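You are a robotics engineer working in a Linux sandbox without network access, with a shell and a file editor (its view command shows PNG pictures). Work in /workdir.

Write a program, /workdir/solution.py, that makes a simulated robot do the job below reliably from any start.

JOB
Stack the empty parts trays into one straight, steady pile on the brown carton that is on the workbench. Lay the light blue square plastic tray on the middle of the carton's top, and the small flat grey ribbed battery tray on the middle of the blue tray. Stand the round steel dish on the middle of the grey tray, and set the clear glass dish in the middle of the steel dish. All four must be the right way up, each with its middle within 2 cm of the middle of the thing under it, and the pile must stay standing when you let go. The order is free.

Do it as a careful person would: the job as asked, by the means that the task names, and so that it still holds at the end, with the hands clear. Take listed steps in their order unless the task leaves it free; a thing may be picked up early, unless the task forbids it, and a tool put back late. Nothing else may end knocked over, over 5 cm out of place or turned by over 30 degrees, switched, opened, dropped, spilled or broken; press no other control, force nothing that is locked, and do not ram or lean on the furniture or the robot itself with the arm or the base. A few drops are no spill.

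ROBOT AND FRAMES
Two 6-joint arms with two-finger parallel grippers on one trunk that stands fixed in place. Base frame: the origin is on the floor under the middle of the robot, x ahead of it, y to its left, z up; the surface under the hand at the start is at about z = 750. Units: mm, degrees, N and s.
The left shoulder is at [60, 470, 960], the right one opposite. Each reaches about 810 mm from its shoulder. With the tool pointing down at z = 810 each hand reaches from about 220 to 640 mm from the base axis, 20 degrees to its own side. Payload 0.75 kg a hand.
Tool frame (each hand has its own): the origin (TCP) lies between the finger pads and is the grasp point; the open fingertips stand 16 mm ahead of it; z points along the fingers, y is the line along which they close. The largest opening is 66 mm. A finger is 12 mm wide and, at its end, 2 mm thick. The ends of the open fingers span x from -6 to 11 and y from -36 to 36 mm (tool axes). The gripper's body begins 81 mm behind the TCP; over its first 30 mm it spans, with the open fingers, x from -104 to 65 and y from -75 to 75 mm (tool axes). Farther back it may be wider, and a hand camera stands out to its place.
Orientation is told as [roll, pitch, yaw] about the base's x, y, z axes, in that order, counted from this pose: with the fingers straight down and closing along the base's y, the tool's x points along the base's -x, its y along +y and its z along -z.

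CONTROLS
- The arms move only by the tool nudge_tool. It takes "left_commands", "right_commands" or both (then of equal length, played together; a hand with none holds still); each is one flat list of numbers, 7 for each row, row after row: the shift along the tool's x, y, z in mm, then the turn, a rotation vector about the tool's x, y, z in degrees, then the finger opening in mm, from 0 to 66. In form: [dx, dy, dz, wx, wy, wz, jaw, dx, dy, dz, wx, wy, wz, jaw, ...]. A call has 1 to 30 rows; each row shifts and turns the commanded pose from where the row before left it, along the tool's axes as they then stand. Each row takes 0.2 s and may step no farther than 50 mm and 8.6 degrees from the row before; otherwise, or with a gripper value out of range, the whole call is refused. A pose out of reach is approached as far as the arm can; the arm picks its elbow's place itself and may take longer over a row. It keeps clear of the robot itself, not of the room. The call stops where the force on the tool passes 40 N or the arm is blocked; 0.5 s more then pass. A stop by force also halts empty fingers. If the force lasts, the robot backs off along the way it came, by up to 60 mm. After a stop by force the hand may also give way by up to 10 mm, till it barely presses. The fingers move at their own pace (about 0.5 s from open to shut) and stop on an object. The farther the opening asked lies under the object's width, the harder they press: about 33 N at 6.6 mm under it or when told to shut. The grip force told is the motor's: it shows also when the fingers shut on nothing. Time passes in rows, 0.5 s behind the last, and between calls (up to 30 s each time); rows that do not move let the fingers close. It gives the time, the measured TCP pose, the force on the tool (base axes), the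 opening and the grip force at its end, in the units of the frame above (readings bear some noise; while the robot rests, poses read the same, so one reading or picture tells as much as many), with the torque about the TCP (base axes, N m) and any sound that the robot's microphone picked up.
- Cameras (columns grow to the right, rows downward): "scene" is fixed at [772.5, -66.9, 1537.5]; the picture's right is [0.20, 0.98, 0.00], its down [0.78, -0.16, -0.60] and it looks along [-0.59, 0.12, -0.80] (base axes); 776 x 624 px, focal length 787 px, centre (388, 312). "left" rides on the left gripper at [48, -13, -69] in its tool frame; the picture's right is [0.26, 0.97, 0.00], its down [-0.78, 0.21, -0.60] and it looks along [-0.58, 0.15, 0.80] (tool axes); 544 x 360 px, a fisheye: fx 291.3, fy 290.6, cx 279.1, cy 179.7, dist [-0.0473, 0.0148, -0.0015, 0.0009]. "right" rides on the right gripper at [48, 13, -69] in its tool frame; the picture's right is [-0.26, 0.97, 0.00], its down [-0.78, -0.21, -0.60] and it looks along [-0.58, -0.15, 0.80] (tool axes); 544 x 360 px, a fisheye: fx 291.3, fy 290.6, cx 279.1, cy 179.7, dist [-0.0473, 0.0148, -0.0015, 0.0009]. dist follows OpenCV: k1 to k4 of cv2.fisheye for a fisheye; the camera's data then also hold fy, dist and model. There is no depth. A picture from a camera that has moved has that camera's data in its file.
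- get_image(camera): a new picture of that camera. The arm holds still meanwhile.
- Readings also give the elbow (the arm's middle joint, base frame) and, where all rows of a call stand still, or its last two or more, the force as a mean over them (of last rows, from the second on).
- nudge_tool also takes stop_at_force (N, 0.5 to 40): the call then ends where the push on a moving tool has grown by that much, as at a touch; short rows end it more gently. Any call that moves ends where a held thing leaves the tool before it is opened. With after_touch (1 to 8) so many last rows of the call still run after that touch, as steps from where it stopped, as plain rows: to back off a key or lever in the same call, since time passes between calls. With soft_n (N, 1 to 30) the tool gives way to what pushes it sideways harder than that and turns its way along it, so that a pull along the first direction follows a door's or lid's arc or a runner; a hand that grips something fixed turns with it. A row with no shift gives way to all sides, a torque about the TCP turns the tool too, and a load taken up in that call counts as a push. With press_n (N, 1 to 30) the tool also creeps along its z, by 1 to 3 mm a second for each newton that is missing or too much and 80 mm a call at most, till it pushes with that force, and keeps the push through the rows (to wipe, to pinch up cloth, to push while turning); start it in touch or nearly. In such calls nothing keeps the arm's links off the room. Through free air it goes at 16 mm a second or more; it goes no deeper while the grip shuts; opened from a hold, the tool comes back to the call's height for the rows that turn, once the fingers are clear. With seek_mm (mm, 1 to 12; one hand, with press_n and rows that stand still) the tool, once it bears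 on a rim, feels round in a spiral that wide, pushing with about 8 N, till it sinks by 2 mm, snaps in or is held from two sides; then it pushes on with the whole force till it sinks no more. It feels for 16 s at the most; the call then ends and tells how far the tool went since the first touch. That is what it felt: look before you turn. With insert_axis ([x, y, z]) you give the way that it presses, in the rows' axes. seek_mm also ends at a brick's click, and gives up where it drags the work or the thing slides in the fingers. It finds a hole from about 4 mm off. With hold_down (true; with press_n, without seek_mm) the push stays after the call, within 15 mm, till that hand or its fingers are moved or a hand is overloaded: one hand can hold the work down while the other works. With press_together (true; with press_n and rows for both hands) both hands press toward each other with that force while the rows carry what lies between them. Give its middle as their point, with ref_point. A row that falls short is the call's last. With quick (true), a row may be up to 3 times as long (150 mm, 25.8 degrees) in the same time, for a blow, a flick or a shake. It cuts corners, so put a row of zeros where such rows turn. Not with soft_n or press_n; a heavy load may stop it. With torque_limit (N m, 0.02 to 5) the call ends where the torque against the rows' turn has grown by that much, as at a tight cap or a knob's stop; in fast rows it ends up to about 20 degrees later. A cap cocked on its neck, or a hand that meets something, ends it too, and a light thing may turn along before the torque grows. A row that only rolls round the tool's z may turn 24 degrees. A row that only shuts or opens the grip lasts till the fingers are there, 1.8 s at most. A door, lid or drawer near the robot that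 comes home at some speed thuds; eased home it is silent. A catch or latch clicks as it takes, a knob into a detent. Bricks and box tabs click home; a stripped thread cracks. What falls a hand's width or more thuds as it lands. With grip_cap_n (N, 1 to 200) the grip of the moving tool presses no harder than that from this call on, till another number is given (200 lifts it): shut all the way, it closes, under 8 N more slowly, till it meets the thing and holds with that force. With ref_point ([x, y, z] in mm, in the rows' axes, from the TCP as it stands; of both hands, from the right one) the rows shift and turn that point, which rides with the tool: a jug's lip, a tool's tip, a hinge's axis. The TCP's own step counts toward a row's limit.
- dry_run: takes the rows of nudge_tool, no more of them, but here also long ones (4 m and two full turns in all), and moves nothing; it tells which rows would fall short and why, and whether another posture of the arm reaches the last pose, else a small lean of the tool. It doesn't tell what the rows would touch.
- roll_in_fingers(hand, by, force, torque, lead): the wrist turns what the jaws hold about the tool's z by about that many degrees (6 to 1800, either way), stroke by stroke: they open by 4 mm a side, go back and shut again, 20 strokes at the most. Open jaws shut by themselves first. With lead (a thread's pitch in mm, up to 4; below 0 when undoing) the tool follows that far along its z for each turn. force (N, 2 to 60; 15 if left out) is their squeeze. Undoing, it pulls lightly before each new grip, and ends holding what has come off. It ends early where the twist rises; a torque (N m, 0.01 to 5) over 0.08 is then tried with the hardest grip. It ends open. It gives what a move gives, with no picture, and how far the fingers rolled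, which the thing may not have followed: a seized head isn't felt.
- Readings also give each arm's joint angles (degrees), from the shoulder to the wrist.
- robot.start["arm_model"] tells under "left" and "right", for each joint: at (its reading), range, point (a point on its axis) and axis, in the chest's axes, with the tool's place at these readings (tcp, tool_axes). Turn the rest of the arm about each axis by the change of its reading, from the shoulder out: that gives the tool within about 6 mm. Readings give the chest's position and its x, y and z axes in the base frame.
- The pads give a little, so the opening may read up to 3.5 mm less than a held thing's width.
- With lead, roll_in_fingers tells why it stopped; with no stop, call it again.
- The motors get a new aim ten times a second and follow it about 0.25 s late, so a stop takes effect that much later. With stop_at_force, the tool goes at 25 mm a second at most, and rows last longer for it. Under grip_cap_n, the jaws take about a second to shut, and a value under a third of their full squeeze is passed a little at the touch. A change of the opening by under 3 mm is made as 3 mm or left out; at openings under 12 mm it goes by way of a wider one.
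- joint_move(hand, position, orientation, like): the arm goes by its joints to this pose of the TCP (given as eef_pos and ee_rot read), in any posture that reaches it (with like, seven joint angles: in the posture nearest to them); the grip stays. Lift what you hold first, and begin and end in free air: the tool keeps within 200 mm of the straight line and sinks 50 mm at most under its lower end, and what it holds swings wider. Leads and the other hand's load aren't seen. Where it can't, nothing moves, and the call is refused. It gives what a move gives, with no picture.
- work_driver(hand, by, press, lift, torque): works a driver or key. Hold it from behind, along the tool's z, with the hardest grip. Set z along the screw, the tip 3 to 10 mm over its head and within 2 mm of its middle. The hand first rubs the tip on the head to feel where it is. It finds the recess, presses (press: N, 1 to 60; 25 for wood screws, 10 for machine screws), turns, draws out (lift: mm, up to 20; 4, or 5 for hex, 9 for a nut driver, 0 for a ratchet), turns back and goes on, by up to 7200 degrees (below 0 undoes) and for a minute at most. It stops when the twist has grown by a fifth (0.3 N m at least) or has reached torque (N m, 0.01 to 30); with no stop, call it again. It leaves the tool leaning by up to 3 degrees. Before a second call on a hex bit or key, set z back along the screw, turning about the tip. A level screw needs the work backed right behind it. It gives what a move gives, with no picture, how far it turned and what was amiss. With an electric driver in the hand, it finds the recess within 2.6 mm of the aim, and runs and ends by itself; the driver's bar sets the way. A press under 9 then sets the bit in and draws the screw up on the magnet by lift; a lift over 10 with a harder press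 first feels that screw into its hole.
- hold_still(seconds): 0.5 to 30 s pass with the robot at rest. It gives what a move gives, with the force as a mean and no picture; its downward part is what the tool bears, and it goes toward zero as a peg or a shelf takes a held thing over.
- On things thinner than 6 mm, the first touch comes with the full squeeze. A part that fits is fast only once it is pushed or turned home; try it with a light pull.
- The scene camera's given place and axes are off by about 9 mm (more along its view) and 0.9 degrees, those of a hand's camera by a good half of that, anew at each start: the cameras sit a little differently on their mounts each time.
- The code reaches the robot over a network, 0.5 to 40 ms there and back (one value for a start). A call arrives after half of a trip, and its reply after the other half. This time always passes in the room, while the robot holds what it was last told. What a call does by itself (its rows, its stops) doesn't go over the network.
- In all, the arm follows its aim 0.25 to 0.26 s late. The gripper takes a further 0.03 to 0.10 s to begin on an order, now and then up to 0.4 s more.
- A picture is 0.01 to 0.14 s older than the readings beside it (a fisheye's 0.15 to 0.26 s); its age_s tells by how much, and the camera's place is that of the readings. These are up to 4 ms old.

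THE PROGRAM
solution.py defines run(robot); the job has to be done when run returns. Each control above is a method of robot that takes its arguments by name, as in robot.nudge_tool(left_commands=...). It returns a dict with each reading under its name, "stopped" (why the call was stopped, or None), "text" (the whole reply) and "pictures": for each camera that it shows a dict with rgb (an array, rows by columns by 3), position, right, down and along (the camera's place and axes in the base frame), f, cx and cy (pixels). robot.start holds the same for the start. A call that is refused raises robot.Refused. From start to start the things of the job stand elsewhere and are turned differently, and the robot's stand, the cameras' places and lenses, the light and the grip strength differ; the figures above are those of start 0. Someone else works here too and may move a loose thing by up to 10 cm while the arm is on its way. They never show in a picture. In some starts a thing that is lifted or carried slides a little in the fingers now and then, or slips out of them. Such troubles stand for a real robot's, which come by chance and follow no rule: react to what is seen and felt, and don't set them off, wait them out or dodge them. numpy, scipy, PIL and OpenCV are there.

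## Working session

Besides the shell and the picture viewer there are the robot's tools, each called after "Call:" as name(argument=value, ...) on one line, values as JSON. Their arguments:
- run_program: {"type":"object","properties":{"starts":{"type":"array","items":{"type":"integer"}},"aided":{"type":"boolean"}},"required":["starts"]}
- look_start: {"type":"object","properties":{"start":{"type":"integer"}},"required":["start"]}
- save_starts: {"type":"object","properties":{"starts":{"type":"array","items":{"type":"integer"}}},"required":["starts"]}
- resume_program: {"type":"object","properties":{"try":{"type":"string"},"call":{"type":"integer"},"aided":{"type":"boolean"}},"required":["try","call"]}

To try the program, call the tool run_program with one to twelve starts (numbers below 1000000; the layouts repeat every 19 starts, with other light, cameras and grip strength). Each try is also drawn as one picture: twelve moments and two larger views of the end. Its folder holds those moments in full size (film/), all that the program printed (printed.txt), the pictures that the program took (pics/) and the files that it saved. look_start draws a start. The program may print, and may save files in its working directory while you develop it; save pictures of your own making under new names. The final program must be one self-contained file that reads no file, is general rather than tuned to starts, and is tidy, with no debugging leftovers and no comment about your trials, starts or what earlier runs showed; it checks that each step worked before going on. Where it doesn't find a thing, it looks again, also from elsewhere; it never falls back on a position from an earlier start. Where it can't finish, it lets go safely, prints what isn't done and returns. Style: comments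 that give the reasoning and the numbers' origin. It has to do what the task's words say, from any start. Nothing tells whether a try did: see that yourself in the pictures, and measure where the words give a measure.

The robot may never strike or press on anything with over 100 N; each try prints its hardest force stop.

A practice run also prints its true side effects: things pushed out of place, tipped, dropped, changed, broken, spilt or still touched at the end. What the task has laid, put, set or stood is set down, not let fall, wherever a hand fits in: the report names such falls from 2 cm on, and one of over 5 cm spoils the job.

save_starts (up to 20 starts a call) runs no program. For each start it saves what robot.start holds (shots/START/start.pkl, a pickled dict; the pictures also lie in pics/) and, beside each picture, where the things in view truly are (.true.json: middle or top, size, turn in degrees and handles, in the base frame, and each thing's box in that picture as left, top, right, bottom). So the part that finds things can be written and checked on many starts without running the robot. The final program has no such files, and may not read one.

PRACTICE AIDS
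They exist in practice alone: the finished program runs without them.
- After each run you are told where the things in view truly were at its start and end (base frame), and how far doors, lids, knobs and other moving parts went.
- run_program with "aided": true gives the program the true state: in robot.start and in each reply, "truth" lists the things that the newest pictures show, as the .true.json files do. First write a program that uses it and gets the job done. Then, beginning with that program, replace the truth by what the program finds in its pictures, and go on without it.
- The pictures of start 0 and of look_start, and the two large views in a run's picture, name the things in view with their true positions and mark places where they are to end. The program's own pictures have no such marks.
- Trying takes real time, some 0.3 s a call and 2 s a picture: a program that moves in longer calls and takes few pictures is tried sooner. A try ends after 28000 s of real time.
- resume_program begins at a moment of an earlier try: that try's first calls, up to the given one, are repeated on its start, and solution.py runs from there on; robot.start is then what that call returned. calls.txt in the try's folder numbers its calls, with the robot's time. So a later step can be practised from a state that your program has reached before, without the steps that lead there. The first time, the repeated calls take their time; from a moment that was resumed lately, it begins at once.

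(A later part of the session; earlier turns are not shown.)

Call:
run_program(starts=[354,355,356,357,358,359,360,361,362,363,364,365], aided=false)

```text
start 354: the program ran to its end; ended at 226 s after 145 calls; force stops 0; side effects: none; picture: runs/061_start354/film.png
truly, at the start (base frame, mm): board holder middle [400.0, 270.0, 797.0], turned -180.0 degrees; sensor board carton middle [332.0, 79.0, 775.0], turned -88.0 degrees; battery tray middle [283.0, -163.0, 754.0], turned -180.0 degrees; steel parts dish middle [333.0, -339.0, 763.0], turned -108.0 degrees; glass dish middle [286.0, 246.0, 766.0], turned -3.0 degrees; solder wire dispenser middle [486.0, -127.0, 758.0], turned 2.0 degrees; sensor board middle [570.0, -130.0, 756.0], turned -96.0 degrees; wire reel middle [400.0, 270.0, 770.0], turned 180.0 degrees; controller board middle [570.0, 0.0, 758.0], turned -83.0 degrees; fume extractor switch middle [703.0, -163.0, 883.0], turned to -12.0 degrees (shut -12.0, open 12.0); soldering iron middle [678.0, -239.0, 794.0], turned -90.0 degrees; soldering iron cord middle [571.0, -338.0, 757.0]; extractor rotor middle [728.0, -120.0, 815.0], turned to 0.0 degrees (shut 0.0, open 360.0); fume extractor middle [735.0, -120.0, 824.0], turned -90.0 degrees; cross screwdriver middle [590.0, 185.0, 765.0], turned -175.0 degrees; soldering iron stand middle [705.0, -240.0, 779.0], turned 180.0 degrees
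truly, at the end (base frame, mm): board holder middle [333.0, 77.0, 807.0], turned -179.0 degrees; sensor board carton middle [332.0, 79.0, 775.0], turned -89.0 degrees; battery tray middle [333.0, 75.0, 813.0], turned 91.0 degrees; steel parts dish middle [332.0, 77.0, 830.0], turned -7.0 degrees; glass dish middle [332.0, 77.0, 848.0], turned -61.0 degrees; wire reel middle [400.0, 270.0, 770.0], turned -180.0 degrees; cartridge fuse middle [495.0, -500.0, 753.0], turned -11.0 degrees; cartridge fuse middle [495.0, -550.0, 753.0], turned -11.0 degrees; magnifying glass middle [570.0, 500.0, 759.0], turned -160.0 degrees; soldering iron cord middle [571.0, -338.0, 757.0]; rechargeable battery middle [600.0, -440.0, 757.0], turned -180.0 degrees; usb stick middle [539.0, -591.0, 754.0], turned -110.0 degrees; solder wire dispenser middle [486.0, -127.0, 758.0], turned 2.0 degrees; leather desk pad middle [375.0, -738.0, 751.0], turned -179.0 degrees; rechargeable battery middle [600.0, -600.0, 757.0], turned -180.0 degrees; rechargeable battery middle [580.0, -630.0, 757.0], turned -180.0 degrees
truly, parts that move: fume extractor switch turns from -12 (shut) to 12 (open) degrees: -12 at the start, -12 to -12 on the way, -12 at the end; extractor rotor turns from 0 (shut) to 360 (open) degrees: 0 at the start, 0 to 0 on the way, 0 at the end

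start 355: the program ran to its end; ended at 213 s after 136 calls; force stops 0; side effects: none; picture: runs/061_start355/film.png
truly, at the start (base frame, mm): board holder middle [500.0, 220.0, 797.0], turned -180.0 degrees; sensor board carton middle [467.0, 5.0, 775.0], turned -165.0 degrees; battery tray middle [455.0, -153.0, 754.0], turned -180.0 degrees; steel parts dish middle [342.0, -262.0, 763.0], turned 90.0 degrees; glass dish middle [321.0, 139.0, 766.0], turned 36.0 degrees; solder wire dispenser middle [586.0, -177.0, 758.0], turned 2.0 degrees; sensor board middle [670.0, -180.0, 756.0], turned -96.0 degrees; controller board middle [670.0, -50.0, 758.0], turned -83.0 degrees; fume extractor switch middle [803.0, -213.0, 883.0], turned to -12.0 degrees (shut -12.0, open 12.0); wire reel middle [500.0, 220.0, 770.0], turned 180.0 degrees; soldering iron cord middle [671.0, -388.0, 757.0]; soldering iron middle [778.0, -289.0, 794.0], turned -90.0 degrees
truly, at the end (base frame, mm): board holder middle [467.0, 8.0, 807.0], turned 105.0 degrees; sensor board carton middle [467.0, 5.0, 775.0], turned -165.0 degrees; battery tray middle [466.0, 9.0, 813.0], turned -164.0 degrees; steel parts dish middle [466.0, 11.0, 830.0], turned -175.0 degrees; glass dish middle [466.0, 11.0, 848.0], turned -23.0 degrees; wire reel middle [500.0, 220.0, 770.0], turned 180.0 degrees; cartridge fuse middle [595.0, -550.0, 753.0], turned -11.0 degrees; magnifying glass middle [670.0, 450.0, 759.0], turned -160.0 degrees; solder wire dispenser middle [586.0, -177.0, 758.0], turned 2.0 degrees; cartridge fuse middle [595.0, -600.0, 753.0], turned -11.0 degrees; soldering iron cord middle [671.0, -388.0, 757.0]
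truly, parts that move: fume extractor switch turns from -12 (shut) to 12 (open) degrees: -12 at the start, -12 to -12 on the way, -12 at the end; extractor rotor turns from 0 (shut) to 360 (open) degrees: 0 at the start, 0 to 0 on the way, 0 at the end

start 356: the program ran to its end; ended at 209 s after 135 calls; force stops 0; side effects: none; picture: runs/061_start356/film.png
truly, at the start (base frame, mm): board holder middle [450.0, 270.0, 797.0], turned 180.0 degrees; sensor board carton middle [436.0, 83.0, 775.0], turned 176.0 degrees; battery tray middle [361.0, -81.0, 754.0], turned 180.0 degrees; steel parts dish middle [459.0, -323.0, 763.0], turned 33.0 degrees; glass dish middle [301.0, 45.0, 766.0], turned 87.0 degrees; wire reel middle [450.0, 270.0, 770.0], turned 180.0 degrees; solder wire dispenser middle [536.0, -128.0, 758.0], turned 2.0 degrees; sensor board middle [620.0, -130.0, 756.0], turned -96.0 degrees; cross screwdriver middle [640.0, 185.0, 765.0], turned -175.0 degrees
truly, at the end (base frame, mm): board holder middle [436.0, 82.0, 807.0], turned 86.0 degrees; sensor board carton middle [436.0, 83.0, 775.0], turned 176.0 degrees; battery tray middle [430.0, 84.0, 813.0], turned 176.0 degrees; steel parts dish middle [430.0, 87.0, 830.0], turned 137.0 degrees; glass dish middle [430.0, 87.0, 848.0], turned 25.0 degrees; wire reel middle [450.0, 270.0, 770.0], turned 180.0 degrees; leather desk pad middle [424.0, -738.0, 751.0], turned -179.0 degrees; red test probe middle [331.0, -880.0, 756.0], turned -87.0 degrees; black test probe middle [360.0, -867.0, 756.0], turned -85.0 degrees; magnifying glass middle [620.0, 500.0, 759.0], turned -160.0 degrees; blue hook-up wire middle [413.0, -884.0, 777.0]; debug adapter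 middle [466.0, -813.0, 766.0], turned -180.0 degrees; red hook-up wire middle [417.0, -887.0, 780.0]; black hook-up wire middle [419.0, -887.0, 777.0]; orange hook-up wire middle [425.0, -889.0, 774.0]; ribbon cable middle [464.0, -837.0, 766.0], turned to -0.0 degrees (shut 0.0, open 80.0)
truly, parts that move: fume extractor switch turns from -12 (shut) to 12 (open) degrees: -12 at the start, -12 to -12 on the way, -12 at the end; extractor rotor turns from 0 (shut) to 360 (open) degrees: 0 at the start, 0 to 0 on the way, 0 at the end; temperature knob turns from 0 (shut) to 240 (open) degrees: 0 at the start, 0 to 0 on the way, 0 at the end; ribbon cable turns from 0 (shut) to 80 (open) degrees: -0 at the start, -0 to -0 on the way, -0 at the end

start 357: the program ran to its end; ended at 212 s after 138 calls; force stops 0; side effects: none; picture: runs/061_start357/film.png
truly, at the start (base frame, mm): board holder middle [450.0, 270.0, 797.0], turned 180.0 degrees; sensor board carton middle [459.0, 101.0, 775.0], turned 4.0 degrees; battery tray middle [437.0, -40.0, 754.0], turned 180.0 degrees; steel parts dish middle [458.0, -314.0, 763.0], turned -177.0 degrees; glass dish middle [307.0, 183.0, 766.0], turned -128.0 degrees; solder wire dispenser middle [536.0, -128.0, 758.0], turned 2.0 degrees; wire reel middle [450.0, 270.0, 770.0], turned 180.0 degrees; sensor board middle [620.0, -130.0, 756.0], turned -96.0 degrees; controller board middle [620.0, 0.0, 758.0], turned -83.0 degrees; fume extractor switch middle [753.0, -163.0, 883.0], turned to -12.0 degrees (shut -12.0, open 12.0); soldering iron middle [727.0, -240.0, 794.0], turned -90.0 degrees; soldering iron cord middle [621.0, -338.0, 757.0]; cross screwdriver middle [640.0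, 185.0, 765.0], turned -175.0 degrees; extractor rotor middle [778.0, -120.0, 815.0], turned to 0.0 degrees (shut 0.0, open 360.0); fume extractor middle [785.0, -120.0, 824.0], turned -90.0 degrees; soldering iron stand middle [755.0, -240.0, 779.0], turned 180.0 degrees
truly, at the end (base frame, mm): board holder middle [459.0, 102.0, 807.0], turned 93.0 degrees; sensor board carton middle [459.0, 101.0, 775.0], turned 4.0 degrees; battery tray middle [456.0, 103.0, 813.0], turned -177.0 degrees; steel parts dish middle [458.0, 108.0, 830.0], turned -70.0 degrees; glass dish middle [458.0, 108.0, 848.0], turned 171.0 degrees; wire reel middle [450.0, 270.0, 770.0], turned 180.0 degrees; cartridge fuse middle [545.0, -500.0, 753.0], turned -11.0 degrees; cartridge fuse middle [545.0, -550.0, 753.0], turned -11.0 degrees; magnifying glass middle [620.0, 500.0, 759.0], turned -160.0 degrees; soldering iron cord middle [621.0, -338.0, 757.0]; solder wire dispenser middle [536.0, -128.0, 758.0], turned 2.0 degrees; usb stick middle [588.0, -591.0, 754.0], turned -110.0 degrees; rechargeable battery middle [650.0, -440.0, 757.0], turned 180.0 degrees; leather desk pad middle [424.0, -738.0, 751.0], turned -179.0 degrees; rechargeable battery middle [630.0, -630.0, 757.0], turned 180.0 degrees; rechargeable battery middle [650.0, -600.0, 757.0], turned 180.0 degrees
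truly, parts that move: fume extractor switch turns from -12 (shut) to 12 (open) degrees: -12 at the start, -12 to -12 on the way, -12 at the end; extractor rotor turns from 0 (shut) to 360 (open) degrees: 0 at the start, 0 to 0 on the way, 0 at the end; temperature knob turns from 0 (shut) to 240 (open) degrees: 0 at the start, 0 to 0 on the way, 0 at the end

start 358: the program ran to its end; ended at 272 s after 171 calls; force stops 0; side effects: none; picture: runs/061_start358/film.png
truly, at the start (base frame, mm): board holder middle [450.0, 270.0, 797.0], turned 180.0 degrees; sensor board carton middle [446.0, 24.0, 775.0], turned 105.0 degrees; battery tray middle [446.0, -147.0, 754.0], turned 180.0 degrees; steel parts dish middle [417.0, -275.0, 763.0], turned 124.0 degrees; glass dish middle [293.0, 109.0, 766.0], turned -81.0 degrees; solder wire dispenser middle [536.0, -128.0, 758.0], turned 2.0 degrees; wire reel middle [450.0, 270.0, 770.0], turned 180.0 degrees; sensor board middle [620.0, -130.0, 756.0], turned -96.0 degrees; soldering iron cord middle [621.0, -338.0, 757.0]; controller board middle [620.0, 0.0, 758.0], turned -83.0 degrees; fume extractor switch middle [753.0, -163.0, 883.0], turned to -12.0 degrees (shut -12.0, open 12.0); soldering iron middle [727.0, -240.0, 794.0], turned -90.0 degrees; cartridge fuse middle [545.0, -500.0, 753.0], turned -11.0 degrees; cross screwdriver middle [640.0, 185.0, 765.0], turned -175.0 degrees; extractor rotor middle [778.0, -120.0, 815.0], turned to 0.0 degrees (shut 0.0, open 360.0); fume extractor middle [785.0, -120.0, 824.0], turned -90.0 degrees
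truly, at the end (base frame, mm): board holder middle [447.0, 23.0, 807.0], turned 105.0 degrees; sensor board carton middle [446.0, 24.0, 775.0], turned 105.0 degrees; battery tray middle [445.0, 23.0, 813.0], turned -164.0 degrees; steel parts dish middle [447.0, 25.0, 830.0], turned -162.0 degrees; glass dish middle [447.0, 25.0, 848.0], turned -179.0 degrees; wire reel middle [450.0, 270.0, 770.0], turned 180.0 degrees; cartridge fuse middle [545.0, -500.0, 753.0], turned -11.0 degrees; cartridge fuse middle [545.0, -550.0, 753.0], turned -11.0 degrees; soldering iron cord middle [621.0, -338.0, 757.0]; solder wire dispenser middle [536.0, -128.0, 758.0], turned 2.0 degrees; usb stick middle [588.0, -591.0, 754.0], turned -110.0 degrees; rechargeable battery middle [650.0, -440.0, 757.0], turned 180.0 degrees; leather desk pad middle [424.0, -738.0, 751.0], turned -179.0 degrees; cross screwdriver middle [640.0, 185.0, 765.0], turned -175.0 degrees; rechargeable battery middle [630.0, -630.0, 757.0], turned 180.0 degrees; rechargeable battery middle [650.0, -600.0, 757.0], turned 180.0 degrees
truly, parts that move: fume extractor switch turns from -12 (shut) to 12 (open) degrees: -12 at the start, -12 to -12 on the way, -12 at the end; extractor rotor turns from 0 (shut) to 360 (open) degrees: 0 at the start, 0 to 0 on the way, 0 at the end
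Trouble: the grey tray is no longer under the hand.
Trouble: the left arm's move ended early (stopped in row 7 (left hand): the held thing left the tool; the commanded pose is now the measured one).

start 359: the program ran to its end; ended at 201 s after 130 calls; force stops 0; side effects: none; picture: runs/061_start359/film.png
truly, at the start (base frame, mm): board holder middle [450.0, 270.0, 797.0], turned 180.0 degrees; sensor board carton middle [486.0, 39.0, 775.0], turned 89.0 degrees; battery tray middle [399.0, -99.0, 754.0], turned 180.0 degrees; steel parts dish middle [328.0, -250.0, 763.0], turned 170.0 degrees; glass dish middle [371.0, 163.0, 766.0], turned -160.0 degrees; wire reel middle [450.0, 270.0, 770.0], turned 180.0 degrees; solder wire dispenser middle [536.0, -128.0, 758.0], turned 2.0 degrees; sensor board middle [620.0, -130.0, 756.0], turned -96.0 degrees; cross screwdriver middle [640.0, 185.0, 765.0], turned -175.0 degrees; controller board middle [620.0, 0.0, 758.0], turned -83.0 degrees
truly, at the end (base frame, mm): board holder middle [486.0, 40.0, 807.0], turned 134.0 degrees; sensor board carton middle [486.0, 39.0, 775.0], turned 89.0 degrees; battery tray middle [484.0, 39.0, 813.0], turned -136.0 degrees; steel parts dish middle [484.0, 41.0, 830.0], turned -103.0 degrees; glass dish middle [484.0, 41.0, 848.0], turned 154.0 degrees; wire reel middle [450.0, 270.0, 770.0], turned 180.0 degrees; cartridge fuse middle [545.0, -500.0, 753.0], turned -11.0 degrees; cartridge fuse middle [545.0, -550.0, 753.0], turned -11.0 degrees; soldering iron cord middle [621.0, -338.0, 757.0]; solder wire dispenser middle [536.0, -128.0, 758.0], turned 2.0 degrees; usb stick middle [588.0, -591.0, 754.0], turned -110.0 degrees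; rechargeable battery middle [650.0, -440.0, 757.0], turned 180.0 degrees; leather desk pad middle [424.0, -738.0, 751.0], turned -179.0 degrees; cross screwdriver middle [640.0, 185.0, 765.0], turned -175.0 degrees
truly, parts that move: extractor rotor turns from 0 (shut) to 360 (open) degrees: 0 at the start, 0 to 0 on the way, 0 at the end; fume extractor switch turns from -12 (shut) to 12 (open) degrees: -12 at the start, -12 to -12 on the way, -12 at the end

start 360: the program ran to its end; ended at 296 s after 172 calls; force stops 0; side effects: none; picture: runs/061_start360/film.png
truly, at the start (base frame, mm): board holder middle [500.0, 320.0, 797.0], turned -180.0 degrees; sensor board carton middle [444.0, 76.0, 775.0], turned 89.0 degrees; battery tray middle [412.0, -94.0, 754.0], turned -180.0 degrees; steel parts dish middle [448.0, -278.0, 763.0], turned -87.0 degrees; glass dish middle [374.0, 256.0, 766.0], turned -60.0 degrees; wire reel middle [500.0, 320.0, 770.0], turned 180.0 degrees; solder wire dispenser middle [586.0, -77.0, 758.0], turned 2.0 degrees; sensor board middle [670.0, -80.0, 756.0], turned -96.0 degrees; controller board middle [670.0, 50.0, 758.0], turned -83.0 degrees
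truly, at the end (base frame, mm): board holder middle [445.0, 76.0, 807.0], turned 135.0 degrees; sensor board carton middle [444.0, 76.0, 775.0], turned 89.0 degrees; battery tray middle [445.0, 73.0, 813.0], turned -135.0 degrees; steel parts dish middle [448.0, 75.0, 830.0], turned 17.0 degrees; glass dish middle [448.0, 75.0, 848.0], turned -116.0 degrees; wire reel middle [500.0, 320.0, 770.0], turned 180.0 degrees; cartridge fuse middle [595.0, -450.0, 753.0], turned -11.0 degrees; cartridge fuse middle [595.0, -500.0, 753.0], turned -11.0 degrees; leather desk pad middle [475.0, -688.0, 751.0], turned -179.0 degrees; usb stick middle [639.0, -541.0, 754.0], turned -110.0 degrees; magnifying glass middle [670.0, 550.0, 759.0], turned -160.0 degrees; soldering iron cord middle [671.0, -288.0, 757.0]; rechargeable battery middle [700.0, -390.0, 757.0], turned -180.0 degrees
truly, parts that move: fume extractor switch turns from -12 (shut) to 12 (open) degrees: -12 at the start, -12 to -12 on the way, -12 at the end; extractor rotor turns from 0 (shut) to 360 (open) degrees: 0 at the start, 0 to 0 on the way, 0 at the end; temperature knob turns from 0 (shut) to 240 (open) degrees: 0 at the start, 0 to 0 on the way, 0 at the end
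Trouble: the left arm's move ended early (stopped in row 10 (left hand): the held thing left the tool; the commanded pose is now the measured one).
Trouble: the blue tray is no longer under the hand.

start 361: the program ran to its end; ended at 235 s after 154 calls; force stops 0; side effects: none; picture: runs/061_start361/film.png
truly, at the start (base frame, mm): board holder middle [400.0, 270.0, 797.0], turned -180.0 degrees; sensor board carton middle [420.0, 50.0, 775.0], turned -180.0 degrees; battery tray middle [298.0, -72.0, 754.0], turned -180.0 degrees; steel parts dish middle [381.0, -229.0, 763.0], turned 96.0 degrees; glass dish middle [296.0, 124.0, 766.0], turned 165.0 degrees; wire reel middle [400.0, 270.0, 770.0], turned 180.0 degrees; solder wire dispenser middle [486.0, -127.0, 758.0], turned 2.0 degrees; cross screwdriver middle [590.0, 185.0, 765.0], turned -175.0 degrees; sensor board middle [570.0, -130.0, 756.0], turned -96.0 degrees; controller board middle [570.0, 0.0, 758.0], turned -83.0 degrees; fume extractor switch middle [703.0, -163.0, 883.0], turned to -12.0 degrees (shut -12.0, open 12.0); magnifying glass middle [570.0, 500.0, 759.0], turned -160.0 degrees; antistatic brush middle [672.0, 110.0, 756.0], turned -172.0 degrees; soldering iron middle [678.0, -239.0, 794.0], turned -90.0 degrees; soldering iron cord middle [571.0, -338.0, 757.0]; extractor rotor middle [728.0, -120.0, 815.0], turned to 0.0 degrees (shut 0.0, open 360.0)
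truly, at the end (base frame, mm): board holder middle [422.0, 51.0, 807.0], turned 180.0 degrees; sensor board carton middle [420.0, 50.0, 775.0], turned -180.0 degrees; battery tray middle [421.0, 56.0, 813.0], turned 89.0 degrees; steel parts dish middle [422.0, 57.0, 830.0], turned 170.0 degrees; glass dish middle [422.0, 57.0, 848.0], turned 69.0 degrees; wire reel middle [400.0, 270.0, 770.0], turned 180.0 degrees; cartridge fuse middle [495.0, -500.0, 753.0], turned -11.0 degrees; cartridge fuse middle [495.0, -550.0, 753.0], turned -11.0 degrees; magnifying glass middle [570.0, 500.0, 759.0], turned -160.0 degrees; soldering iron cord middle [571.0, -338.0, 757.0]; rechargeable battery middle [600.0, -440.0, 757.0], turned -180.0 degrees; usb stick middle [539.0, -591.0, 754.0], turned -110.0 degrees; solder wire dispenser middle [486.0, -127.0, 758.0], turned 2.0 degrees; leather desk pad middle [375.0, -738.0, 751.0], turned -179.0 degrees; cross screwdriver middle [590.0, 185.0, 765.0], turned -175.0 degrees; rechargeable battery middle [600.0, -600.0, 757.0], turned -180.0 degrees
truly, parts that move: fume extractor switch turns from -12 (shut) to 12 (open) degrees: -12 at the start, -12 to -12 on the way, -12 at the end; extractor rotor turns from 0 (shut) to 360 (open) degrees: 0 at the start, 0 to 0 on the way, 0 at the end; temperature knob turns from 0 (shut) to 240 (open) degrees: 0 at the start, 0 to 0 on the way, 0 at the end

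start 362: the program ran to its end; ended at 225 s after 139 calls; force stops 0; side effects: none; picture: runs/061_start362/film.png
truly, at the start (base frame, mm): board holder middle [400.0, 320.0, 797.0], turned 180.0 degrees; sensor board carton middle [435.0, 67.0, 775.0], turned 92.0 degrees; battery tray middle [287.0, -80.0, 754.0], turned 180.0 degrees; steel parts dish middle [431.0, -207.0, 763.0], turned 91.0 degrees; glass dish middle [260.0, 85.0, 766.0], turned 139.0 degrees; wire reel middle [400.0, 320.0, 770.0], turned 180.0 degrees; cross screwdriver middle [590.0, 235.0, 765.0], turned -175.0 degrees; solder wire dispenser middle [486.0, -78.0, 758.0], turned 2.0 degrees; controller board middle [570.0, 50.0, 758.0], turned -83.0 degrees; antistatic brush middle [672.0, 160.0, 756.0], turned -172.0 degrees; sensor board middle [570.0, -80.0, 756.0], turned -96.0 degrees; magnifying glass middle [570.0, 550.0, 759.0], turned -160.0 degrees; soldering iron cord middle [571.0, -288.0, 757.0]; soldering iron middle [677.0, -190.0, 794.0], turned -90.0 degrees; fume extractor switch middle [703.0, -113.0, 883.0], turned to -12.0 degrees (shut -12.0, open 12.0)
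truly, at the end (base frame, mm): board holder middle [436.0, 67.0, 807.0], turned -178.0 degrees; sensor board carton middle [435.0, 67.0, 775.0], turned 92.0 degrees; battery tray middle [437.0, 71.0, 813.0], turned 91.0 degrees; steel parts dish middle [440.0, 73.0, 830.0], turned 169.0 degrees; glass dish middle [440.0, 73.0, 848.0], turned 14.0 degrees; wire reel middle [400.0, 320.0, 770.0], turned 180.0 degrees; leather desk pad middle [374.0, -688.0, 751.0], turned -179.0 degrees; red test probe middle [281.0, -830.0, 756.0], turned -87.0 degrees; black test probe middle [310.0, -817.0, 756.0], turned -85.0 degrees; blue hook-up wire middle [363.0, -834.0, 777.0]; red hook-up wire middle [367.0, -837.0, 780.0]; debug adapter middle [416.0, -763.0, 766.0], turned -180.0 degrees; black hook-up wire middle [369.0, -837.0, 777.0]; orange hook-up wire middle [375.0, -839.0, 774.0]; ribbon cable middle [414.0, -787.0, 766.0], turned to -0.0 degrees (shut 0.0, open 80.0); teal hook-up wire middle [378.0, -840.0, 771.0]
truly, parts that move: fume extractor switch turns from -12 (shut) to 12 (open) degrees: -12 at the start, -12 to -12 on the way, -12 at the end; extractor rotor turns from 0 (shut) to 360 (open) degrees: 0 at the start, 0 to 0 on the way, 0 at the end; temperature knob turns from 0 (shut) to 240 (open) degrees: 0 at the start, 0 to 0 on the way, 0 at the end; ribbon cable turns from 0 (shut) to 80 (open) degrees: -0 at the start, -0.1 to -0 on the way, -0 at the end

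start 363: the program ran to its end; ended at 230 s after 154 calls; force stops 0; side effects: none; picture: runs/061_start363/film.png
truly, at the start (base frame, mm): board holder middle [500.0, 220.0, 797.0], turned -180.0 degrees; sensor board carton middle [520.0, 0.0, 775.0], turned -180.0 degrees; battery tray middle [501.0, -142.0, 754.0], turned -180.0 degrees; steel parts dish middle [332.0, -191.0, 763.0], turned -171.0 degrees; glass dish middle [394.0, -8.0, 766.0], turned 38.0 degrees; wire reel middle [500.0, 220.0, 770.0], turned 180.0 degrees; solder wire dispenser middle [586.0, -177.0, 758.0], turned 2.0 degrees; cross screwdriver middle [690.0, 135.0, 765.0], turned -175.0 degrees; sensor board middle [670.0, -180.0, 756.0], turned -96.0 degrees; controller board middle [670.0, -50.0, 758.0], turned -83.0 degrees; magnifying glass middle [670.0, 450.0, 759.0], turned -160.0 degrees
truly, at the end (base frame, mm): board holder middle [521.0, 2.0, 807.0], turned 120.0 degrees; sensor board carton middle [520.0, 0.0, 775.0], turned -180.0 degrees; battery tray middle [521.0, 2.0, 813.0], turned -149.0 degrees; steel parts dish middle [521.0, 4.0, 830.0], turned -100.0 degrees; glass dish middle [521.0, 4.0, 848.0], turned 22.0 degrees; wire reel middle [500.0, 220.0, 770.0], turned 180.0 degrees; leather desk pad middle [475.0, -788.0, 751.0], turned -179.0 degrees; magnifying glass middle [670.0, 450.0, 759.0], turned -160.0 degrees; red test probe middle [381.0, -930.0, 756.0], turned -87.0 degrees; black test probe middle [410.0, -917.0, 756.0], turned -85.0 degrees; debug adapter middle [516.0, -862.0, 766.0], turned -180.0 degrees
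truly, parts that move: fume extractor switch turns from -12 (shut) to 12 (open) degrees: -12 at the start, -12 to -12 on the way, -12 at the end; extractor rotor turns from 0 (shut) to 360 (open) degrees: 0 at the start, 0 to 0 on the way, 0 at the end

start 364: the program ran to its end; ended at 211 s after 137 calls; force stops 0; side effects: none; picture: runs/061_start364/film.png
truly, at the start (base frame, mm): board holder middle [550.0, 270.0, 797.0], turned 180.0 degrees; sensor board carton middle [523.0, 53.0, 775.0], turned 139.0 degrees; battery tray middle [527.0, -216.0, 754.0], turned 180.0 degrees; steel parts dish middle [407.0, -294.0, 763.0], turned -4.0 degrees; glass dish middle [403.0, 245.0, 766.0], turned -119.0 degrees; solder wire dispenser middle [636.0, -128.0, 758.0], turned 2.0 degrees; wire reel middle [550.0, 270.0, 770.0], turned 180.0 degrees
truly, at the end (base frame, mm): board holder middle [522.0, 53.0, 807.0], turned 139.0 degrees; sensor board carton middle [523.0, 53.0, 775.0], turned 139.0 degrees; battery tray middle [523.0, 49.0, 813.0], turned -131.0 degrees; steel parts dish middle [522.0, 50.0, 830.0], turned 92.0 degrees; glass dish middle [522.0, 50.0, 848.0], turned 157.0 degrees; wire reel middle [550.0, 270.0, 770.0], turned 180.0 degrees; cartridge fuse middle [645.0, -500.0, 753.0], turned -11.0 degrees; cartridge fuse middle [645.0, -550.0, 753.0], turned -11.0 degrees
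truly, parts that move: fume extractor switch turns from -12 (shut) to 12 (open) degrees: -12 at the start, -12 to -12 on the way, -12 at the end; extractor rotor turns from 0 (shut) to 360 (open) degrees: 0 at the start, 0 to 0 on the way, 0 at the end; temperature knob turns from 0 (shut) to 240 (open) degrees: 0 at the start, 0 to 0 on the way, 0 at the end

start 365: the program ran to its end; ended at 230 s after 148 calls; force stops 0; side effects: none; picture: runs/061_start365/film.png
truly, at the start (base frame, mm): board holder middle [400.0, 370.0, 797.0], turned 180.0 degrees; sensor board carton middle [370.0, 130.0, 775.0], turned -102.0 degrees; battery tray middle [269.0, -7.0, 754.0], turned 180.0 degrees; steel parts dish middle [251.0, -191.0, 763.0], turned -163.0 degrees; glass dish middle [306.0, 264.0, 766.0], turned -14.0 degrees; wire reel middle [400.0, 370.0, 770.0], turned 180.0 degrees; solder wire dispenser middle [486.0, -28.0, 758.0], turned 2.0 degrees; sensor board middle [570.0, -30.0, 756.0], turned -96.0 degrees; cross screwdriver middle [590.0, 285.0, 765.0], turned -175.0 degrees; controller board middle [570.0, 100.0, 758.0], turned -83.0 degrees; magnifying glass middle [570.0, 600.0, 759.0], turned -160.0 degrees; fume extractor switch middle [703.0, -63.0, 883.0], turned to -12.0 degrees (shut -12.0, open 12.0); soldering iron middle [677.0, -140.0, 794.0], turned -90.0 degrees; soldering iron cord middle [571.0, -238.0, 757.0]; extractor rotor middle [728.0, -20.0, 815.0], turned to 0.0 degrees (shut 0.0, open 360.0); fume extractor middle [735.0, -20.0, 824.0], turned -90.0 degrees
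truly, at the end (base frame, mm): board holder middle [373.0, 132.0, 807.0], turned 78.0 degrees; sensor board carton middle [370.0, 130.0, 775.0], turned -102.0 degrees; battery tray middle [374.0, 136.0, 813.0], turned 167.0 degrees; steel parts dish middle [373.0, 130.0, 830.0], turned 5.0 degrees; glass dish middle [373.0, 130.0, 848.0], turned -31.0 degrees; wire reel middle [400.0, 370.0, 770.0], turned 180.0 degrees; cartridge fuse middle [495.0, -400.0, 753.0], turned -11.0 degrees; cartridge fuse middle [495.0, -450.0, 753.0], turned -11.0 degrees; usb stick middle [539.0, -491.0, 754.0], turned -110.0 degrees; leather desk pad middle [374.0, -638.0, 751.0], turned -179.0 degrees; rechargeable battery middle [600.0, -340.0, 757.0], turned 180.0 degrees; rechargeable battery middle [580.0, -530.0, 757.0], turned 180.0 degrees; soldering iron cord middle [571.0, -238.0, 757.0]; magnifying glass middle [570.0, 600.0, 759.0], turned -160.0 degrees; rechargeable battery middle [600.0, -500.0, 757.0], turned 180.0 degrees; cross screwdriver middle [590.0, 285.0, 765.0], turned -175.0 degrees
truly, parts that move: fume extractor switch turns from -12 (shut) to 12 (open) degrees: -12 at the start, -12 to -12 on the way, -12 at the end; extractor rotor turns from 0 (shut) to 360 (open) degrees: 0 at the start, 0 to 0 on the way, 0 at the end
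```

```bash
cd /workdir && python3 dev/sum.py 061 2>&1 | tail -40; for s in 358 360; do echo == $s; cat runs/061_start$s/printed.txt; done; ls runs/061_start358
```

```text
Traceback (most recent call last):
  File "/workdir/dev/sum.py", line 5, in <module>
    L=open(d+'/log.txt').read().split('\n'); print('==',d.split('/')[-1],[l for l in L if l.strip()][-1].strip())
      ~~~~^^^^^^^^^^^^^^
FileNotFoundError: [Errno 2] No such file or directory: '/workdir/runs/061_start354/log.txt'
== 358
Trouble: the grey tray is no longer under the hand.
Trouble: the left arm's move ended early (stopped in row 7 (left hand): the held thing left the tool; the commanded pose is now the measured one).
== 360
Trouble: the left arm's move ended early (stopped in row 10 (left hand): the held thing left the tool; the commanded pose is now the measured one).
Trouble: the blue tray is no longer under the hand.
calls.txt
film
film.png
pics
printed.txt
solution.py
```

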